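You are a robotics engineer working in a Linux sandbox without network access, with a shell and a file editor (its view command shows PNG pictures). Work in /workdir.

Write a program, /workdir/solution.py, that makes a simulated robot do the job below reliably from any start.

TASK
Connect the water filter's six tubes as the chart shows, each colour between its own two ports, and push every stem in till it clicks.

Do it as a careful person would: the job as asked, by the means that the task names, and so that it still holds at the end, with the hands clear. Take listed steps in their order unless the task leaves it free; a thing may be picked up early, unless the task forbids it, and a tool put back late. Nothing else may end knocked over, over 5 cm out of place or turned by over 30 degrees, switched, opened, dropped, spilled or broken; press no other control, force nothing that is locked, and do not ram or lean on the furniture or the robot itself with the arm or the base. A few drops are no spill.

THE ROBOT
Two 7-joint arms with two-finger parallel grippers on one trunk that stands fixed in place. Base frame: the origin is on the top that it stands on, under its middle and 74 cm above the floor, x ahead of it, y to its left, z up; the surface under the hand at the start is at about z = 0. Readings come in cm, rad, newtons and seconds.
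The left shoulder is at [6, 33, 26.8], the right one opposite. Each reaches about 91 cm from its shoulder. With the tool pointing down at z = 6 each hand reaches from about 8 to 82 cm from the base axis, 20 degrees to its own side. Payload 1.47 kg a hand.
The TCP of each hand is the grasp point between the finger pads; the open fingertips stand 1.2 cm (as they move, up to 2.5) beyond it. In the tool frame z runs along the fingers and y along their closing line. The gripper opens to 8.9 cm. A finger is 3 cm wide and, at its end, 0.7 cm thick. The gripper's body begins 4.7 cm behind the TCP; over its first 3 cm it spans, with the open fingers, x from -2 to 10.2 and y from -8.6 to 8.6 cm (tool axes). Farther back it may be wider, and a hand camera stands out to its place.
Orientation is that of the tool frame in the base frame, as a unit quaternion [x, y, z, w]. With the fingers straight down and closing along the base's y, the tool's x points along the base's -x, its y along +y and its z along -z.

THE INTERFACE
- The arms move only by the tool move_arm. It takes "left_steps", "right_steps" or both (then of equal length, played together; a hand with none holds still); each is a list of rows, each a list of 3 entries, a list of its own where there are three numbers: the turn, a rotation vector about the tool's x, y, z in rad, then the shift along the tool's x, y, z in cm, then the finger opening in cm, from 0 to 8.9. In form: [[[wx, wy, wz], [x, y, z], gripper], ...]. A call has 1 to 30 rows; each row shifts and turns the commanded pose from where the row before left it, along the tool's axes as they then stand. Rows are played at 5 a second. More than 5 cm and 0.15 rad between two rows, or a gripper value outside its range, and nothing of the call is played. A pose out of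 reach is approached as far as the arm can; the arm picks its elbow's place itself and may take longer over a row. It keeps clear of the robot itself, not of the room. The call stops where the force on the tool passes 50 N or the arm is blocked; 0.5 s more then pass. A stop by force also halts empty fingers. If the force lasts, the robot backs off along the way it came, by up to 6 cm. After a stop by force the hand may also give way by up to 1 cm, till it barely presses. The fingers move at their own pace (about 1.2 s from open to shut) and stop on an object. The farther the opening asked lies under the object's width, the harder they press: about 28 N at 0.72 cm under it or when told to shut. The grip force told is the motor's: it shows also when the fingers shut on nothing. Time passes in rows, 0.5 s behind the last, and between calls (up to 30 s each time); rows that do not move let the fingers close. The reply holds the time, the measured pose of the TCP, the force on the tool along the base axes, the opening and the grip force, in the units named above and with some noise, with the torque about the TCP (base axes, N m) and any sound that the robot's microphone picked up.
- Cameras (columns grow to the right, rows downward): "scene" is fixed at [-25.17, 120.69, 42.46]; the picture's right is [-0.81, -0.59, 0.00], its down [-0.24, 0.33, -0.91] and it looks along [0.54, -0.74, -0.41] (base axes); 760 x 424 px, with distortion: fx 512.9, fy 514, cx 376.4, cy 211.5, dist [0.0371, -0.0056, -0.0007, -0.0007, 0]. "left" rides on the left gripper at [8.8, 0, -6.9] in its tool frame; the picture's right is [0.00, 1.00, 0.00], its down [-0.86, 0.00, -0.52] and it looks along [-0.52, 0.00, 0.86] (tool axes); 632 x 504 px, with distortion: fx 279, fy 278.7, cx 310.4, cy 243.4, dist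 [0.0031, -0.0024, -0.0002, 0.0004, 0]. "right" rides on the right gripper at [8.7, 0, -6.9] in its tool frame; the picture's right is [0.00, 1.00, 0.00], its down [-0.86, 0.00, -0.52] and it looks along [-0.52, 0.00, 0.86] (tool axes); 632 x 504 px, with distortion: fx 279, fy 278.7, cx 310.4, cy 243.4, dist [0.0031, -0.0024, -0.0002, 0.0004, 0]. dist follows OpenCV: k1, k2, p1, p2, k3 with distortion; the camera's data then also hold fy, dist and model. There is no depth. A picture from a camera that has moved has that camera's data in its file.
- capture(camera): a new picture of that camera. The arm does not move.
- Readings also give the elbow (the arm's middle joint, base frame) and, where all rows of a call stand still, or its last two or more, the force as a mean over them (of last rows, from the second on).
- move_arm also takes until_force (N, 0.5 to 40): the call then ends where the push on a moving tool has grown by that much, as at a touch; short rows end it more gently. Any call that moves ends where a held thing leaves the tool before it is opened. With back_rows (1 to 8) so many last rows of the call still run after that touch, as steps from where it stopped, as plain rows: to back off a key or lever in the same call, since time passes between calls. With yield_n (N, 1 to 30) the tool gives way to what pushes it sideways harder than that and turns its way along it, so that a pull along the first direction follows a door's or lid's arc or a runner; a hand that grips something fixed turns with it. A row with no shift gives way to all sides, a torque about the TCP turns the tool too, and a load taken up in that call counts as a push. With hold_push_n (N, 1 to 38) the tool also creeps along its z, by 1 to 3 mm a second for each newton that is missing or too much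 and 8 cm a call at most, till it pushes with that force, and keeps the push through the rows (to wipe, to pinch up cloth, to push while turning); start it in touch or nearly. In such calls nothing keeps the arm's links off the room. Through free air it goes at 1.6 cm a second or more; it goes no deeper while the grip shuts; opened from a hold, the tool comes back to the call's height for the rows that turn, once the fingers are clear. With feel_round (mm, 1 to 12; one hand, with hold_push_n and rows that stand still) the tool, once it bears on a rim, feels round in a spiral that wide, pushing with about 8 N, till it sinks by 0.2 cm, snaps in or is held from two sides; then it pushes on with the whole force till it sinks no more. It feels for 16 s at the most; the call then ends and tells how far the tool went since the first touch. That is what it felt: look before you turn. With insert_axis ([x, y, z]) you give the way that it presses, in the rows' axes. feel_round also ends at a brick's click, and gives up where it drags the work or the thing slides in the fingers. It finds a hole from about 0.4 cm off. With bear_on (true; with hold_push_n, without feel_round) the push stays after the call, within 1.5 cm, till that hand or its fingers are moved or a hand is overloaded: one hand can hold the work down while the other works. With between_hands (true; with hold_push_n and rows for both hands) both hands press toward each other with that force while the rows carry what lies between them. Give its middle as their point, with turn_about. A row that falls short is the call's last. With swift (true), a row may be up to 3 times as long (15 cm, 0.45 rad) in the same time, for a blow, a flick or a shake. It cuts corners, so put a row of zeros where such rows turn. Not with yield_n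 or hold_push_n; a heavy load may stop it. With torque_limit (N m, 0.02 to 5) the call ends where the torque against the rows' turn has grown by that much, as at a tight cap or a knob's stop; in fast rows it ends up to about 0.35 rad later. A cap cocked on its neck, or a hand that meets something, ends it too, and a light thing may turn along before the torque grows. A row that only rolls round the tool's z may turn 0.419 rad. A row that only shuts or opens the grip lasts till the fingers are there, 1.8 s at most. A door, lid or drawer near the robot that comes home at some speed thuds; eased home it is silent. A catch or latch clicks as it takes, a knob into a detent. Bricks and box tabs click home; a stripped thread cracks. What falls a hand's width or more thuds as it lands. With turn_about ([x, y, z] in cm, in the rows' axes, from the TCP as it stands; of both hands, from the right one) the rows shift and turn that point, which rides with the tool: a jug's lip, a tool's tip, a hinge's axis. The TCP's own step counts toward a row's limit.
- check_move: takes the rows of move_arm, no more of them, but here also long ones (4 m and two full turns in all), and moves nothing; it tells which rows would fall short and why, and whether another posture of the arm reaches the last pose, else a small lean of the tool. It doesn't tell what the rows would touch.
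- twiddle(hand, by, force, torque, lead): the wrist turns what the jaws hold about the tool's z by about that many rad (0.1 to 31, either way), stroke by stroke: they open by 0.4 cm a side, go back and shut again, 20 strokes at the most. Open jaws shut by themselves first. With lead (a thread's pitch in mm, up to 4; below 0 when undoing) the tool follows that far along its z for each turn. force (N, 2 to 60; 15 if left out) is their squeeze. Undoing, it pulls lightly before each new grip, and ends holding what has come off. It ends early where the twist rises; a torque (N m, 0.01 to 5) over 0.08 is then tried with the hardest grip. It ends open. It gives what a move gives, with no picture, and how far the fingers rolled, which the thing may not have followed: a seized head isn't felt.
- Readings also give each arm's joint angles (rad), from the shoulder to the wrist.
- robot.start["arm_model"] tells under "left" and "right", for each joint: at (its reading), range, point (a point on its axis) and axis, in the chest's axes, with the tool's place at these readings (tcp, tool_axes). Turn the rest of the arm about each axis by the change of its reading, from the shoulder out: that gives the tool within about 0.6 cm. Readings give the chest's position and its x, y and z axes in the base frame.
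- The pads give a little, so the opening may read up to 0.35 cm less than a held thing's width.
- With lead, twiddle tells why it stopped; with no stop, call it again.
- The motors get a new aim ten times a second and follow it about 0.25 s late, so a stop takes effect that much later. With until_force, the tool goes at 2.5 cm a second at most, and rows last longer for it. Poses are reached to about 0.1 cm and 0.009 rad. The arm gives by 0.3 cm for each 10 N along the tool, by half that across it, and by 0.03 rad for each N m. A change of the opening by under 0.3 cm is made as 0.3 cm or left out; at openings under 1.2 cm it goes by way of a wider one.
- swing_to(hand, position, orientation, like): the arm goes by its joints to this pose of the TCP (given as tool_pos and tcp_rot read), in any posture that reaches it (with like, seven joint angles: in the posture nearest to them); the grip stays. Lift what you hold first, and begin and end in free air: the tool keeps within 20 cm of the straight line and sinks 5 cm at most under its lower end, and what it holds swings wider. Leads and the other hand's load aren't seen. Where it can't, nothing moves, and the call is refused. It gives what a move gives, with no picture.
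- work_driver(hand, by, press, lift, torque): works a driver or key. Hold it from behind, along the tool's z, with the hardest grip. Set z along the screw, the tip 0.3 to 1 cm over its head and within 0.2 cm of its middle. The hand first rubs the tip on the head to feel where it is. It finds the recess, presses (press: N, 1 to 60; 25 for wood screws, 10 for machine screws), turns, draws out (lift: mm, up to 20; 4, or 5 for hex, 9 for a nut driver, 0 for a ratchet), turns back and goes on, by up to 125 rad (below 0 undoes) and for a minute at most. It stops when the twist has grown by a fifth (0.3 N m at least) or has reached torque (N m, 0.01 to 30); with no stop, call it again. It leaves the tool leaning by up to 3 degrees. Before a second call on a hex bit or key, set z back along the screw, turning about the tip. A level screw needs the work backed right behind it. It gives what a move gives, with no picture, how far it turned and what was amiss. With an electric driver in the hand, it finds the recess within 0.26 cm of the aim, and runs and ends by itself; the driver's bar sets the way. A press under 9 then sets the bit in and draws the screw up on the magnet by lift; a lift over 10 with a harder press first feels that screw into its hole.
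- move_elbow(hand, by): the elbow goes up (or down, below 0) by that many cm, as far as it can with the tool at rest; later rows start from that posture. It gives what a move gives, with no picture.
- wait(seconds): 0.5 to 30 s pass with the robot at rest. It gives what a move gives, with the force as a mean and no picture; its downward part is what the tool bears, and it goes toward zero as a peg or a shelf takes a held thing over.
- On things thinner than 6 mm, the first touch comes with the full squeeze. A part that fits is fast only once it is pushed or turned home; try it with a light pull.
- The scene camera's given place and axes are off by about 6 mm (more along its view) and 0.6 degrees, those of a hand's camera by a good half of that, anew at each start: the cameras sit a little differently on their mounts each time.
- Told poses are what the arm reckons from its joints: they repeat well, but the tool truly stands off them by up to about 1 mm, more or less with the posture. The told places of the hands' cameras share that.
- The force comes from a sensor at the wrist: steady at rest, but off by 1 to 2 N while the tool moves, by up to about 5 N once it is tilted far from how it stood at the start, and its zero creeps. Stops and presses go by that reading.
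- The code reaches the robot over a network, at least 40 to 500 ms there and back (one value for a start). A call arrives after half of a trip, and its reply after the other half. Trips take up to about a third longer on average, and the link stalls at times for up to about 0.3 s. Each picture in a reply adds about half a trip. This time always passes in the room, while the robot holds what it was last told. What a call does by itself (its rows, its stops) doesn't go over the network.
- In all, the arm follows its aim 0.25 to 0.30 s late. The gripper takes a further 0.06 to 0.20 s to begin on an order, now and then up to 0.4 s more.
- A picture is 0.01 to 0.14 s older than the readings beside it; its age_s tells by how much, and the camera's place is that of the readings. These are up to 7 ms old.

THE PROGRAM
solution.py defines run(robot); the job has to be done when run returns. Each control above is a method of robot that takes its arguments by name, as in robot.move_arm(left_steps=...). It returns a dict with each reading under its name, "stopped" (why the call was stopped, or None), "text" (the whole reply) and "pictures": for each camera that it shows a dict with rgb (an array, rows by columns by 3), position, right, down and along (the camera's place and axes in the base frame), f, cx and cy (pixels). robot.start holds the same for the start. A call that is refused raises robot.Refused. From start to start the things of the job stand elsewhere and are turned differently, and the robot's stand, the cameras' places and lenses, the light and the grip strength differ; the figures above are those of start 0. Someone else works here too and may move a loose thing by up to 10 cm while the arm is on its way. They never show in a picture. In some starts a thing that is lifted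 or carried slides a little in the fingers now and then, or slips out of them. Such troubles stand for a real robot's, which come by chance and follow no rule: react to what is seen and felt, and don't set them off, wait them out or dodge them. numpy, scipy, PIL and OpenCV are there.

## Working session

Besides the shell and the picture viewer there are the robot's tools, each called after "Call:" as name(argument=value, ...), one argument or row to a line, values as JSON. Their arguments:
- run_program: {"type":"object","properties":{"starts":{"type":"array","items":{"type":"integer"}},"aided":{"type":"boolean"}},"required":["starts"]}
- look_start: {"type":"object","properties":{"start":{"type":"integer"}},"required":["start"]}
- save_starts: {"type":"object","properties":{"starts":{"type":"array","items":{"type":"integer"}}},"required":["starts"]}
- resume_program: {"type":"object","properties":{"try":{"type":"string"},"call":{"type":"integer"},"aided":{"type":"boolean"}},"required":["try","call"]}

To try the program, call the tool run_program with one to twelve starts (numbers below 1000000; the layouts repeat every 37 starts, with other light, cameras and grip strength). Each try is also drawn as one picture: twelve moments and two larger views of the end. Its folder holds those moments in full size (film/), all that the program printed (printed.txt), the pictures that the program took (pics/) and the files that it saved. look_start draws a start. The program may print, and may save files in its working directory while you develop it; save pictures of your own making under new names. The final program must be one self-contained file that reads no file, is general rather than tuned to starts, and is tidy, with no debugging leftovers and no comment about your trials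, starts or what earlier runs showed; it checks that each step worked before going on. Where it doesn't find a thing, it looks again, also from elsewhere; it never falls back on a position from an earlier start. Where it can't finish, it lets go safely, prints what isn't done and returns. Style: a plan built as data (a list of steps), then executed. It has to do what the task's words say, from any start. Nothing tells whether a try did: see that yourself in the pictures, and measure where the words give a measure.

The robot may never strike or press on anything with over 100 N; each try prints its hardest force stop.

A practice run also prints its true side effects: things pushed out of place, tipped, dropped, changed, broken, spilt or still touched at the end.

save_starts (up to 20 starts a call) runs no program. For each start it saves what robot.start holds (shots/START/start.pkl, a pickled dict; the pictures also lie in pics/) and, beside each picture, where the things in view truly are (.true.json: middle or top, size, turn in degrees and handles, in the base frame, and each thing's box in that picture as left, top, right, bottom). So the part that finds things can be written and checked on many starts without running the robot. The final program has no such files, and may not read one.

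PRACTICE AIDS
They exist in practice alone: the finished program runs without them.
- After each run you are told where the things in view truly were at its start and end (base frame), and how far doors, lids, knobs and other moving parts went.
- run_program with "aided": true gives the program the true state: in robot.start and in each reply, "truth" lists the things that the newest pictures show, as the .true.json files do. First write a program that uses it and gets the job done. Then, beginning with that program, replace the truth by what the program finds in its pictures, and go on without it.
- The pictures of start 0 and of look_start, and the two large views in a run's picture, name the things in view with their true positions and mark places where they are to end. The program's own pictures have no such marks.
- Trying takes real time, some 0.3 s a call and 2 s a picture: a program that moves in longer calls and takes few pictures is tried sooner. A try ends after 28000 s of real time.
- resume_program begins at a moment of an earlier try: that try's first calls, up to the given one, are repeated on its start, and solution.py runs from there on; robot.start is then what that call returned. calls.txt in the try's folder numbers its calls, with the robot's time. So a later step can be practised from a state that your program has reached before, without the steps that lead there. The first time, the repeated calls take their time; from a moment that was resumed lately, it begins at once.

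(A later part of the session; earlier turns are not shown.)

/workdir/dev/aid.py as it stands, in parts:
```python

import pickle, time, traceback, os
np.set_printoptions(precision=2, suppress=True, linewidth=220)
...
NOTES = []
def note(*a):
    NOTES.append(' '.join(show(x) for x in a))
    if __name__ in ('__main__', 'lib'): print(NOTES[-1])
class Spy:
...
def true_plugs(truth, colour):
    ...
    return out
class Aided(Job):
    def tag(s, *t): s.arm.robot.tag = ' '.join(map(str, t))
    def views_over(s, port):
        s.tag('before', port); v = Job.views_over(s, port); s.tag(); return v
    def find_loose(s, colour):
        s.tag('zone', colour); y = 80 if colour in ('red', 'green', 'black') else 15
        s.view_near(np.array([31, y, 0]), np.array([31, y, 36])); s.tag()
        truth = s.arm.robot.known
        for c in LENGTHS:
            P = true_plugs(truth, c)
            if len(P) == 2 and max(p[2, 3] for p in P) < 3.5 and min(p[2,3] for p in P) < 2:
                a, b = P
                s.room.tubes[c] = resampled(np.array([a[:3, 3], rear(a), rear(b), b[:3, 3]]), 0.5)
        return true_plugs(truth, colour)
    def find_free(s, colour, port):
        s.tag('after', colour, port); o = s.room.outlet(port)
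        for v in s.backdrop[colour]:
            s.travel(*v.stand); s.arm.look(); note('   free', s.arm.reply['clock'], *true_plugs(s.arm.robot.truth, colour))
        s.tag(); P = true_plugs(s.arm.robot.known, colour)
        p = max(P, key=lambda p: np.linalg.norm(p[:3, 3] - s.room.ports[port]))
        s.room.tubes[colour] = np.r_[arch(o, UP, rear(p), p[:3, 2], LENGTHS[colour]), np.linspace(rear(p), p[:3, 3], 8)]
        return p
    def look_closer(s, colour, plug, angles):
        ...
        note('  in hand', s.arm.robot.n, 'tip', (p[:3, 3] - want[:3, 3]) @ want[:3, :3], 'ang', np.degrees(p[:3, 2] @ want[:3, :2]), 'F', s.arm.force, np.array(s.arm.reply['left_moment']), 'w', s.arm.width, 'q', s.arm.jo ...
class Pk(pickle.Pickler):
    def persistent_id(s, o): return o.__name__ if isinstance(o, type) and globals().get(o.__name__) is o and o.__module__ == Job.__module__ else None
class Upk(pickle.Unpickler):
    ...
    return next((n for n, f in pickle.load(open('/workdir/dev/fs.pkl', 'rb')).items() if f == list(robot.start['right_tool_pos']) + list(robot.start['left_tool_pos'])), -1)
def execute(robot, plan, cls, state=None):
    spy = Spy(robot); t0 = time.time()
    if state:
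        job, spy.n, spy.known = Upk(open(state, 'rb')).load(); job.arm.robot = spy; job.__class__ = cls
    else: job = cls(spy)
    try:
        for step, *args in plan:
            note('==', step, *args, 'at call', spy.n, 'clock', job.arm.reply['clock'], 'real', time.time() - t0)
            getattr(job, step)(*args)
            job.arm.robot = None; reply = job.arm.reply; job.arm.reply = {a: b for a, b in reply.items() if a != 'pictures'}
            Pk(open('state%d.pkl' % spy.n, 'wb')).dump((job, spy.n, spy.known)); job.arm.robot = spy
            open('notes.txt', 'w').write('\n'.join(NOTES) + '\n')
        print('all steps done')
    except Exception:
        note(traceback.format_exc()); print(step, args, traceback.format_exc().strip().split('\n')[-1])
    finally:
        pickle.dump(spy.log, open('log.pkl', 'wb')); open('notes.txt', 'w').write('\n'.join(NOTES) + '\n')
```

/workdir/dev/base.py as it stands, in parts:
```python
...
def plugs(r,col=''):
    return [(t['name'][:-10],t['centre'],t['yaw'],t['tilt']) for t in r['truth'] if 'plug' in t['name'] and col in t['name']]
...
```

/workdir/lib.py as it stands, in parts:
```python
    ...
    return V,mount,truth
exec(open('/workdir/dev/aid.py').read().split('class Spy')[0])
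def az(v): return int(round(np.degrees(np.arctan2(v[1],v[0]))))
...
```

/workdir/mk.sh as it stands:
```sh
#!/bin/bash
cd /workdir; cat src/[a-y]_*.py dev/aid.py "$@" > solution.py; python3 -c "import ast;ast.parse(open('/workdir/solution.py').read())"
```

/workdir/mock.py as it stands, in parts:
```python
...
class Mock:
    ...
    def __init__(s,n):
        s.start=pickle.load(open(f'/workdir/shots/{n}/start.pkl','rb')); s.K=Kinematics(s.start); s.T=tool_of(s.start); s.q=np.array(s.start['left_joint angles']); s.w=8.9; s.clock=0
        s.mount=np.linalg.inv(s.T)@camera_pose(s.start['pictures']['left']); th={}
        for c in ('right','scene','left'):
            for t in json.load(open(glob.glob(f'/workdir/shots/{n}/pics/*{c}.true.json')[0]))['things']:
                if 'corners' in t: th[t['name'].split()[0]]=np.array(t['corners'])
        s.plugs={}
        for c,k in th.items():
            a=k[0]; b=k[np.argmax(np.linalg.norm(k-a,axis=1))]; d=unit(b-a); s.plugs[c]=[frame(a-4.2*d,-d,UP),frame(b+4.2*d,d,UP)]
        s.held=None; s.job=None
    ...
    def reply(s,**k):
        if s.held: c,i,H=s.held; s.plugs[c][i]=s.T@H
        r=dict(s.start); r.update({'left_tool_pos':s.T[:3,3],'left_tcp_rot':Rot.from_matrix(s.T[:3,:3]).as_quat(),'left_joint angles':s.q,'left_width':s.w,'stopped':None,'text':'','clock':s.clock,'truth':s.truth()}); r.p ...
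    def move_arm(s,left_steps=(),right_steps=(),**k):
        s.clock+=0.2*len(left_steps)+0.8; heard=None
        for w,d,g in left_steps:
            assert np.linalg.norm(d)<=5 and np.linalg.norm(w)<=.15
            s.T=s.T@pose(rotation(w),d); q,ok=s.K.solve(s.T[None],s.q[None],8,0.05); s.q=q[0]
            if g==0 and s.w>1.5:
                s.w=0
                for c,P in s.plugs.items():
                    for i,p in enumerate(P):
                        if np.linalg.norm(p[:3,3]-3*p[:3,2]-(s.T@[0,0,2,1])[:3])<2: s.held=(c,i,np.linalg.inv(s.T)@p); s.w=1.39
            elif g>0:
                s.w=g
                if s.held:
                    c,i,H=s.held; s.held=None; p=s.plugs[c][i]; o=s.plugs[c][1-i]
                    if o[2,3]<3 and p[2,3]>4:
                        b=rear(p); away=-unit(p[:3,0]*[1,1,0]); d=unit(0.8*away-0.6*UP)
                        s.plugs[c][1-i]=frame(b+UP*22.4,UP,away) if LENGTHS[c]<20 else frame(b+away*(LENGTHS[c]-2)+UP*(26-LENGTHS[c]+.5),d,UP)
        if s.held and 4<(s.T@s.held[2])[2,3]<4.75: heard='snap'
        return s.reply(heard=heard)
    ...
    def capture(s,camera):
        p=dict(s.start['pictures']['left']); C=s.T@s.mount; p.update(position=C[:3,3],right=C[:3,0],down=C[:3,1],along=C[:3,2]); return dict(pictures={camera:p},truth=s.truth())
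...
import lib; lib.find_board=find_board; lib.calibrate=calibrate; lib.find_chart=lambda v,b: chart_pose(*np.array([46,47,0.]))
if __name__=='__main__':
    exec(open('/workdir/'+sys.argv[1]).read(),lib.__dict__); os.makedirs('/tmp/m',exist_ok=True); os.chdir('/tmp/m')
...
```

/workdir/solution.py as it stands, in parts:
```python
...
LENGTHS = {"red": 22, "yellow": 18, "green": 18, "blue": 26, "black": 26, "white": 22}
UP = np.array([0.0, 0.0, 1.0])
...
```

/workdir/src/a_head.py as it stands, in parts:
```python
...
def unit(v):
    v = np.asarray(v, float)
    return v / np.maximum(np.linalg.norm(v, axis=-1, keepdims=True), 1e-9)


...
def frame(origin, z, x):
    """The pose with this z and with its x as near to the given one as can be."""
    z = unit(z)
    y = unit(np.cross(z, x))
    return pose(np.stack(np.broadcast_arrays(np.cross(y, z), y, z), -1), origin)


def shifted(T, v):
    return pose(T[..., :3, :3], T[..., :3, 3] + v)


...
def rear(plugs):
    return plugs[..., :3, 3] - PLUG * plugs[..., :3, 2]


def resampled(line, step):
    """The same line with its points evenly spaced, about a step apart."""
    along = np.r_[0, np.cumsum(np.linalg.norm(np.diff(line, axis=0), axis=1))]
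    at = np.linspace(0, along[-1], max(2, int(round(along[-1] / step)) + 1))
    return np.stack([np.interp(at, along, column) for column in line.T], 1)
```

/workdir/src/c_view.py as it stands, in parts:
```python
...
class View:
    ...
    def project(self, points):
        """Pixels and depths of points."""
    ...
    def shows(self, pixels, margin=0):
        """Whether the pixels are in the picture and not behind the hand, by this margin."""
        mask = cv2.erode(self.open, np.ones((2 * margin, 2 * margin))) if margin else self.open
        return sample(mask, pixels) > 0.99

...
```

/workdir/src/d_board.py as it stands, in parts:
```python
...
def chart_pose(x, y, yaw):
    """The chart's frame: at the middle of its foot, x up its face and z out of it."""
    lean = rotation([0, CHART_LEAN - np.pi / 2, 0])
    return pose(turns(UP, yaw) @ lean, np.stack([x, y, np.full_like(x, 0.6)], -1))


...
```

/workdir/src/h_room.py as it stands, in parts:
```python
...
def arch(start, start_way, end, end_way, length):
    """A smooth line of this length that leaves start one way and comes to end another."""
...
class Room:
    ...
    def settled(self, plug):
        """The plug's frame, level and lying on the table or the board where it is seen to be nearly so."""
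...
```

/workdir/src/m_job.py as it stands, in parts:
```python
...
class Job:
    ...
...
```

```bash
        note(self.watch())

    def check_grip(self):
        if abs(self.arm.width - SHUT) > 0.2:
            raise Trouble("the plug is not in the fingers")

    def insert(self, name):
        """Seats the held plug in the port under it, and lets go."""
        arm, port = self.arm, self.room.ports[name]
        upright = arm.aim @ self.hold
        self.chooser.failed.append(shifted(arm.aim, -UP * (HOVER + STEM)))
        seen, score = fit_held(arm.look(), self.held, self.hold)
        note("  held", score, (seen[:3, 3] - self.hold[:3, 3]) @ self.hold[:3, :3], np.degrees(seen[:3, 2] @ self.hold[:3, :2]), self.watch(False))
        if score > 0.3 and self.hold[0, 2] > 0:
            self.hold = seen
        arm.aim = arm.aim if self.hold is not seen else arm.aim
        arm.glide([upright @ np.linalg.inv(self.hold)], rest=2)
        seat(arm, port, self.hold)
        self.room.filled.add(name)
        self.chooser.failed.pop()
        note(self.watch())
        self.let_go()

    def let_go(self):
        arm, side = self.arm, (self.arm.aim @ self.hold)[:3, 0]
        arm.grip(LOOSE)
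        self.held = self.hold = None
        arm.glide([shifted(arm.aim, 2.5 * side + 3 * UP), shifted(arm.aim, 6 * side + 6 * UP)], 1.3)

    def lay_down(self):
        """Lays the held tube on a free part of the table."""
        colour = self.held
        way = self.chooser.lay_down(colour, self.hold, self.arm.aim @ self.hold, self.arm.joints)
        if way is None:
            raise Trouble("there is no place to lay the tube down")
        note("lay", way.price, way.plugs[-1], way.postures[-1])
        self.lift_to(way)
        self.carry(way, 1, None)
        self.let_go()
        tip, along = way.plugs[-1][:3, 3], way.plugs[-1][:3, 2]
        self.room.tubes[colour] = np.linspace(tip, tip - along * (LENGTHS[colour] + 2 * PLUG), 60)

    def recover(self):
        """After a step has failed: gets clear of things and lets go of what the fingers hold."""
        arm = self.arm
        if self.held and arm.width > 0.3:
            arm.nudge(UP * 2.5, 0.5)
            if self.held in self.loose():
                try:
                    return self.lay_down()
                except Trouble:
                    arm.nudge(UP * min(0, 10 - arm.aim[2, 3]), 1.0, until_force=6)
            self.let_go()
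        else:
            self.held = self.hold = None
            arm.grip(max(arm.opening, LOOSE))
            arm.nudge(4 * unit(UP - arm.aim[:3, 2]), 1.0, until_force=15)


# ---------------------------------------------------------------- the plan

def make_plan():
    plan = [("make_room",), ("survey",)]
    for colour, first, second in CHART:
        plan += [("plug_in", colour, first, second), ("plug_in", colour, second, first)]
    return plan + [("withdraw",)]
E
python3 - <<'E'
s=open('/workdir/src/a_head.py').read()
s=s.replace('''# The board's ports in''','''# The chart: each tube's colour and its two ports, in the order in which they are connected.
CHART = [
    ("white", "polisher out", "faucet"),
    ("blue", "membrane pure", "polisher in"),
    ("yellow", "carbon in", "sediment out"),
    ("green", "membrane in", "carbon out"),
    ("black", "drain", "membrane waste"),
    ("red", "sediment in", "supply"),
]

# The board's ports in''')
open('/workdir/src/a_head.py','w').write(s)
s=open('/workdir/src/m_job.py').read().replace("        arm.aim = arm.aim if self.hold is not seen else arm.aim\n","")
open('/workdir/src/m_job.py','w').write(s)
E
cat > t2.py <<'E'
from lib import *
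st=pickle.load(open('shots/0/start.pkl','rb')); K=Kinematics(st); near=np.array([0,-.2,0,2,0,1.4,0])
for bx in (31.2,36.2):
    room=Room(board_pose(bx,48,0,0),chart_pose(*np.array([bx+15,47,0.]))); P=Planner(K,room); C=Chooser(P); sides=np.radians(np.arange(0,360,15))
    for port in ('membrane pure','membrane waste','polisher out','polisher in','sediment in','drain'):
        for hold,_ in LOW_HOLDS:
            plugs=over_port(room.ports[port],sides,-STEM); tools=plugs@np.linalg.inv(hold)
            sp=np.minimum(P.hand_room(tools,SHUT),P.hand_room(tools,LOOSE)); w=C.bring_in('blue',port,np.array([0,0,1.]),hold,near)
            print(bx,port,lean(hold),'%.2f'%hold[2,3],' '.join('%d:%.2f'%(np.degrees(s),x) for s,x in zip(sides,sp) if x>-0.1) if 'memb' in port else '', w and ('%.1f'%w.price,az(w.plugs[-1][:3,0])))
E
python3 t2.py
```

```text
31.2 membrane pure 27 4.69 59:0.23 75:0.08 239:-0.08 255:0.14 270:0.27 285:0.43 300:0.56 ('0.6', -60)
31.2 membrane pure 27 5.00 59:0.45 75:0.24 239:0.18 255:0.38 270:0.53 285:0.69 300:0.81 ('0.6', 60)
31.2 membrane pure 34 4.72 59:0.39 75:0.08 239:-0.06 255:0.24 270:0.47 285:0.57 300:0.57 ('0.6', 60)
31.2 membrane pure 34 5.01 59:0.51 75:0.23 239:0.20 255:0.50 270:0.73 285:0.85 300:0.85 ('0.6', 60)
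31.2 membrane waste 27 4.69 59:0.56 75:0.43 90:0.27 105:0.14 119:-0.08 285:0.08 300:0.23 ('0.6', 60)
31.2 membrane waste 27 5.00 59:0.81 75:0.69 90:0.53 105:0.38 119:0.18 285:0.24 300:0.45 ('0.6', 60)
31.2 membrane waste 34 4.72 59:0.57 75:0.57 90:0.47 105:0.24 119:-0.06 285:0.08 300:0.39 ('0.6', 60)
31.2 membrane waste 34 5.01 59:0.85 75:0.85 90:0.73 105:0.50 119:0.20 285:0.23 300:0.51 ('0.6', 60)
31.2 polisher out 27 4.69  ('0.6', 60)
31.2 polisher out 27 5.00  ('0.6', 60)
31.2 polisher out 34 4.72  ('0.6', 60)
31.2 polisher out 34 5.01  ('0.6', 60)
31.2 polisher in 27 4.69  None
31.2 polisher in 27 5.00  ('1.7', 75)
31.2 polisher in 34 4.72  ('1.8', 90)
31.2 polisher in 34 5.01  ('1.6', 75)
31.2 sediment in 27 4.69  ('0.7', 105)
31.2 sediment in 27 5.00  ('0.7', 90)
31.2 sediment in 34 4.72  ('0.7', 105)
31.2 sediment in 34 5.01  ('0.6', 90)
31.2 drain 27 4.69  ('0.6', 45)
31.2 drain 27 5.00  ('0.6', 45)
31.2 drain 34 4.72  ('0.6', 45)
31.2 drain 34 5.01  ('0.6', 45)
36.2 membrane pure 27 4.69 59:0.23 75:0.08 239:-0.08 255:0.14 270:0.27 285:0.43 300:0.56 ('0.6', -60)
36.2 membrane pure 27 5.00 59:0.45 75:0.24 239:0.18 255:0.38 270:0.53 285:0.69 300:0.81 ('0.6', 60)
36.2 membrane pure 34 4.72 59:0.39 75:0.08 239:-0.06 255:0.24 270:0.47 285:0.57 300:0.57 ('0.6', 60)
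36.2 membrane pure 34 5.01 59:0.51 75:0.23 239:0.20 255:0.50 270:0.73 285:0.85 300:0.85 ('0.6', 60)
36.2 membrane waste 27 4.69 59:0.56 75:0.43 90:0.27 105:0.14 119:-0.08 285:0.08 300:0.23 ('0.6', 60)
36.2 membrane waste 27 5.00 59:0.81 75:0.69 90:0.53 105:0.38 119:0.18 285:0.24 300:0.45 ('0.6', 60)
36.2 membrane waste 34 4.72 59:0.57 75:0.57 90:0.47 105:0.24 119:-0.06 285:0.08 300:0.39 ('0.6', 60)
36.2 membrane waste 34 5.01 59:0.85 75:0.85 90:0.73 105:0.50 119:0.20 285:0.23 300:0.51 ('0.6', 60)
36.2 polisher out 27 4.69  ('0.6', 60)
36.2 polisher out 27 5.00  ('0.6', 60)
36.2 polisher out 34 4.72  ('0.6', 60)
36.2 polisher out 34 5.01  ('0.6', 60)
36.2 polisher in 27 4.69  ('1.5', 90)
36.2 polisher in 27 5.00  ('1.2', 75)
36.2 polisher in 34 4.72  ('1.4', 90)
36.2 polisher in 34 5.01  ('1.2', 90)
36.2 sediment in 27 4.69  ('0.7', 105)
36.2 sediment in 27 5.00  ('0.6', 90)
36.2 sediment in 34 4.72  ('0.6', 105)
36.2 sediment in 34 5.01  ('0.6', 90)
36.2 drain 27 4.69  ('0.6', 45)
36.2 drain 27 5.00  ('0.6', 45)
36.2 drain 34 4.72  ('0.6', 45)
36.2 drain 34 5.01  ('0.6', 45)
```

```bash
cd /workdir; python3 - <<'E'
s=open('dev/aid.py').read()
a=s.index('class Aided'); b=s.index('class Pk')
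s=s[:a]+'''class Aided(Job):
    def tagged(name):
        def f(s, *a, **k):
            old = s.arm.robot.tag; s.arm.robot.tag = name + ' ' + ' '.join(x for x in a if isinstance(x, str)); c0 = s.arm.reply['clock']
            try: return getattr(Job, name)(s, *a, **k)
            finally: s.arm.robot.tag = old; note('    [%s %.0f-%.0f]' % (name, c0, s.arm.reply['clock']))
        return f
    find_loose, find_free, look_across, take, insert = map(tagged, ('find_loose', 'find_free', 'look_across', 'take', 'insert'))
    def watch(s, picture=True):
        if picture: s.arm.robot.capture(camera='left')
        P = true_plugs(s.arm.robot.truth, s.held); t = 'w %.2f' % s.arm.width
        if not P: return t
        want = s.arm.pose @ s.hold; p = min(P, key=lambda p: np.linalg.norm(p[:3, 3] - want[:3, 3]))
        return '  TRUE in hand tip %s ang %s %s' % ((p[:3, 3] - want[:3, 3]) @ want[:3, :3], np.degrees(p[:3, 2] @ want[:3, :2]), t)
'''+s[b:s.index('def execute')]+'''def execute(robot, plan, cls, state=None, tries=3, rounds=1):
    spy = Spy(robot); t0 = time.time(); troubles = []
    if state:
        job, spy.n, spy.known = Upk(open(state, 'rb')).load(); job.arm.robot = spy; job.__class__ = cls
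    else: job = cls(spy)
    def save():
        job.arm.robot = None; reply = job.arm.reply; job.arm.reply = {a: b for a, b in reply.items() if a != 'pictures'}
        v = job.arm.view
        if v is not None: job.arm.view = w = copy.copy(v); w.rgb = w.tone = None; w.maps = {}
        Pk(open('state%d.pkl' % spy.n, 'wb')).dump((job, spy.n, spy.known)); job.arm.robot = spy; job.arm.view = v
        pickle.dump(spy.log, open('log.pkl', 'wb')); open('notes.txt', 'w').write('\\n'.join(NOTES) + '\\n')
    try:
        for step, *args in plan + [p for p in plan if p[0] == 'plug_in'] * (rounds - 1):
            if step == 'plug_in' and args[1] in job.room.filled: continue
            for k in range(tries):
                note('==', step, *args, 'at call', spy.n, 'clock', job.arm.reply['clock'], 'real', time.time() - t0)
                try: getattr(job, step)(*args); save(); break
                except Trouble as e:
                    note('TROUBLE', spy.n, e); troubles.append('%s: %s' % ('/'.join(args[:2]), e)); job.recover(); save()
        print('filled', len(job.room.filled), 'clock', job.arm.reply['clock'], troubles)
    except Exception:
        note(traceback.format_exc()); print(step, args, traceback.format_exc().strip().split('\\n')[-1], troubles)
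    finally:
        pickle.dump(spy.log, open('log.pkl', 'wb')); open('notes.txt', 'w').write('\\n'.join(NOTES) + '\\n')
'''
s=s.replace('import pickle, time, traceback, os','import pickle, time, traceback, os, copy')
open('dev/aid.py','w').write(s)
s=open('mock.py').read()
a=s.index("if __name__")
s=s[:a]+'''M=None
def m_tube(views,c,room):
    P=M.plugs[c]
    if min(views[0].shows(views[0].project(p[:3,3])[0]) for p in P)==0: return None
    P=[room.settled(p) for p in P]
    return P,resampled(np.array([P[0][:3,3],rear(P[0]),rear(P[1]),P[1][:3,3]]),0.5)
def m_end(views,c,lines,seen):
    o=lines; p=max(M.plugs[c],key=lambda p:np.linalg.norm(p[:3,3]-o)); return p,.6,np.r_[arch(o,UP,rear(p),p[:3,2],LENGTHS[c]),np.linspace(rear(p),p[:3,3],5)],.6
lib.find_tube=m_tube; lib.trace=lambda v,c,r,s,w,l:(s,None); lib.plug_at_end=m_end; lib.fit_plug=lambda v,c,p,*a,**k:(p,.6); lib.white_of=lambda *a:1
lib.shown_by=lambda v,c,p:.6*v.shows(v.project(p[:3,3]-2*p[:3,2])[0]); lib.fit_held=lambda v,c,h:(h,.6)
if __name__=='__main__':
    exec(open('/workdir/'+sys.argv[1]).read(),lib.__dict__); os.makedirs('/tmp/m%d'%os.getpid(),exist_ok=True); os.chdir('/tmp/m%d'%os.getpid())
    for n in sys.argv[2:]:
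        n,*bx=n.split(':'); bx=float(bx[0]) if bx else 31.2
        lib.find_board=lambda v:np.array([bx,48,0,0.]); lib.find_chart=lambda v,b: chart_pose(*np.array([bx+15,47,0.]))
        print('#####',n); M=Mock(int(n)); lib.run(M)
    os.system('rm -r /tmp/m%d'%os.getpid())
'''
s=s.replace("s.plugs[c]=[frame(a-4.2*d,-d,UP),frame(b+4.2*d,d,UP)]","a[2]=b[2]=0.7; d=unit(b-a); s.plugs[c]=[frame(a-4.2*d,-d,UP),frame(b+4.2*d,d,UP)]")
s=s.replace("                    if o[2,3]<3 and p[2,3]>4:","                    if p[2,3]<2: s.plugs[c][i]=p=shifted(p,UP*(.7-p[2,3])); s.plugs[c][1-i]=frame(p[:3,3]-p[:3,2]*(LENGTHS[c]+8.4),-p[:3,2],UP)\n                    if o[2,3]<3 and p[2,3]>4:")
open('mock.py','w').write(s)
E
cat > dev/r4.py <<'E'
def run(robot):
    execute(robot, make_plan(), Aided, tries=2)
E
time python3 mock.py dev/r4.py 0 2>&1 | grep -v -E "probe|push|last look|held|TRUE|across|  free|HEARD" | cut -c1-250
```

```text
##### 0
== make_room at call 0 clock 0.00 real 0.00
== survey at call 2 clock 2.00 real 0.01
== plug_in white polisher out faucet at call 23 clock 29.35 real 0.31
  loose white <[ 7.87 18.46  0.7 ] z az170 pol90 x az0> <[37.23 13.04  0.7 ] z az-10 pol90 x az0>
    [find_loose 29-35]
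first white polisher out 1.27 0.25 <[0.29 0.   4.69] z az0 pol26 x az0> <[ 7.87 18.46  0.7 ] z az170 pol90 x az80> <[39.8  35.4   4.65] z az-180 pol180 x az60> [ 2.47 -0.93 -2.06  2.56 -0.35  1.27 -2.31] [-0.07  0.1  -0.23  2.36  0.38  1.08  0.5 ]
    [take 35-48]
    [insert 59-79]
== plug_in white faucet polisher out at call 54 clock 79.14 real 2.51
    [find_free 79-86]
    twist -0.19 sweep 1.33 lift 1.50
second white faucet 1.43 <[-3.13  0.    3.26] z az180 pol62 x az-180> <[29.82 18.07 13.38] z az-120 pol126 x az-49> <[27.2  27.5   4.65] z az-97 pol180 x az-105> [-0.15  0.3   0.62  2.01 -0.06  1.76  2.19] [-0.61 -0.54  1.74  2.71 -0.27  1.13  2.46]
    [take 90-99]
    [insert 108-128]
== plug_in blue membrane pure polisher in at call 96 clock 127.62 real 10.33
  loose blue <[22.9  18.45  0.7 ] z az-178 pol90 x az0> <[56.6  19.65  0.7 ] z az2 pol90 x az180>
    [find_loose 128-134]
first blue membrane pure 1.32 0.23 <[0.72 0.   4.72] z az0 pol34 x az0> <[22.9  18.45  0.7 ] z az-178 pol90 x az92> <[39.8  42.1   4.65] z az-180 pol180 x az60> [ 2.35 -1.   -2.03  2.22 -0.4   1.43 -2.3 ] [-0.28  0.26 -0.21  2.15  0.37  1.28  0.34]
    [take 134-145]
    [insert 157-177]
== plug_in blue polisher in membrane pure at call 128 clock 176.57 real 12.33
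    [find_free 177-185]
    twist -1.35 sweep 1.03 lift 6.00
second blue polisher in 3.81 <[2.  0.  4.9] z az0 pol32 x az0> <[27.82 21.3   9.38] z az-120 pol126 x az-49> <[22.6  35.4   4.65] z az-128 pol180 x az-60> [ 0.52  0.04 -0.44  2.36  0.29  1.47 -1.34] [ 0.65 -0.52 -0.32  2.91 -0.51  1.25 -0.35]
    [take 190-199]
    [insert 208-228]
== plug_in yellow carbon in sediment out at call 170 clock 227.96 real 19.61
  loose yellow <[18.6   6.98  0.7 ] z az-180 pol90 x az0> <[44.4   7.12  0.7 ] z az0 pol90 x az180>
    [find_loose 228-235]
move yellow 0.72 <[-3.    0.    1.95] z az180 pol90 x az-180> <[18.6   6.98  0.7 ] z az-180 pol90 x az90> [-0.33 -0.55  1.55  2.76  1.02  0.66  0.32]
    [take 235-245]
lay 1.17 <[21.8 11.   1. ] z az180 pol90 x az0> [ 0.29 -0.15  0.63  2.89  0.24  0.39  0.7 ]
  loose yellow <[21.8 11.   0.7] z az180 pol90 x az-90> <[48.2 11.   0.7] z az0 pol90 x az0>
    [find_loose 257-264]
first yellow carbon in 1.21 0.41 <[0.72 0.   4.72] z az0 pol34 x az0> <[21.8 11.   0.7] z az180 pol90 x az90> <[39.8  53.    4.65] z az-180 pol180 x az-75> [ 2.51 -1.16 -1.98  2.14 -0.44  1.41 -2.13] [ 1.47 -0.43 -1.64  2.46 -1.17  1.17 -0.67]
    [take 264-277]
    [insert 287-306]
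== plug_in yellow sediment out carbon in at call 225 clock 306.44 real 22.88
    [find_free 306-313]
    twist -0.52 sweep 3.49 lift 1.50
second yellow sediment out 1.99 <[-3.43  0.    2.27] z az180 pol75 x az-180> <[39.8  53.   31.28] z az0 pol0 x az-75> <[39.8  60.5   4.65] z az-75 pol180 x az105> [ 0.4   0.31 -0.23  2.31 -1.28  1.96 -0.54] [ 1.21 -1.43 -1.95  1.57 -0.14  1.62 -1.97]
    [take 316-325]
    [insert 336-356]
== plug_in green membrane in carbon out at call 267 clock 355.77 real 28.22
  loose green <[17.61 83.98  0.7 ] z az-177 pol90 x az0> <[43.29 85.32  0.7 ] z az3 pol90 x az180>
    [find_loose 356-374]
first green membrane in 1.97 6.56 <[0.91 0.   5.01] z az0 pol34 x az0> <[43.29 85.32  0.7 ] z az3 pol90 x az93> <[22.6  44.2   4.65] z az-180 pol180 x az120> [-1.25  0.72  0.01  1.84  1.5   0.88 -2.41] [-1.11 -0.43 -0.06  2.91  0.5   1.09  0.6 ]
    [take 374-383]
    [insert 394-414]
== plug_in green carbon out membrane in at call 309 clock 413.90 real 32.24
    [find_free 414-420]
    twist 1.83 sweep 3.49 lift 1.50
second green carbon out 3.99 <[3.06 0.   3.4 ] z az0 pol59 x az0> <[22.6  44.2  31.28] z az0 pol0 x az105> <[22.6  53.    4.65] z az38 pol180 x az150> [-1.87  0.53  0.5   2.35  0.62  2.25 -2.69] [-1.88  0.05  0.26  2.69  0.85  1.29  0.36]
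    [take 424-433]
    [insert 444-464]
== plug_in black drain membrane waste at call 350 clock 464.21 real 40.68
  loose black <[16.19 80.84  0.7 ] z az168 pol90 x az0> <[49.31 74.06  0.7 ] z az-12 pol90 x az0>
    [find_loose 464-470]
first black drain 1.01 0.39 <[0.72 0.   4.72] z az0 pol34 x az0> <[49.31 74.06  0.7 ] z az-12 pol90 x az78> <[37.2  27.5   4.65] z az-180 pol180 x az-90> [-1.24  0.66  0.18  1.96  1.38  0.84 -2.47] [ 0.2  -0.01  0.34  2.52 -0.58  1.04 -0.62]
    [take 470-482]
    [insert 491-511]
== plug_in black membrane waste drain at call 382 clock 510.92 real 43.01
    [find_free 511-523]
    twist -0.27 sweep 1.03 lift 1.50
second black membrane waste 2.70 <[1.74 0.   4.47] z az0 pol32 x az0> <[37.23 51.5   9.38] z az90 pol126 x az66> <[39.8  46.3   4.65] z az29 pol180 x az75> [-0.36 -0.21  0.11  2.59 -0.51  0.87  1.48] [-0.4   0.2  -0.2   2.22  0.42  1.2   0.45]
    [take 527-540]
    [insert 549-569]
== plug_in red sediment in supply at call 428 clock 568.57 real 49.40
  loose red <[ 5.06 85.61  0.7 ] z az170 pol90 x az0> <[34.44 80.59  0.7 ] z az-10 pol90 x az0>
    [find_loose 569-575]
first red sediment in 0.87 0.47 <[0.72 0.   4.72] z az0 pol34 x az0> <[ 5.06 85.61  0.7 ] z az170 pol90 x az80> <[22.6  60.5   4.65] z az-180 pol180 x az150> [-1.06  0.71 -0.12  1.84 -0.97  1.16  2.49] [-1.15 -0.07 -0.26  2.61  0.67  0.96  0.72]
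    [take 575-583]
    [insert 592-612]
== plug_in red supply sediment in at call 460 clock 612.24 real 52.18
    [find_free 612-623]
    twist 0.68 sweep 1.97 lift 12.00
second red supply 1.81 <[1.74 0.   4.47] z az0 pol32 x az0> <[39.93 50.52 13.38] z az-30 pol126 x az-30> <[34.2  68.5   4.65] z az94 pol180 x az60> [-0.68 -0.35 -0.04  2.63  0.48  0.8  -1.55] [-0.88  0.59 -0.06  1.62  0.09  1.49  0.07]
    [take 626-637]
    [insert 647-667]
== withdraw at call 506 clock 666.53 real 60.13
filled 12 clock 671.220275922023 []
real	1m1.339s
user	0m59.848s
sys	0m1.526s
```

```bash
cd /workdir; python3 - <<'E'
s=open('src/a_head.py').read()
g='    ("green", "membrane in", "carbon out"),\n'
s=s.replace(g,'').replace('CHART = [\n','CHART = [\n'+g)
open('src/a_head.py','w').write(s)
E
./mk.sh dev/r4.py
```

```text
(no output)
```

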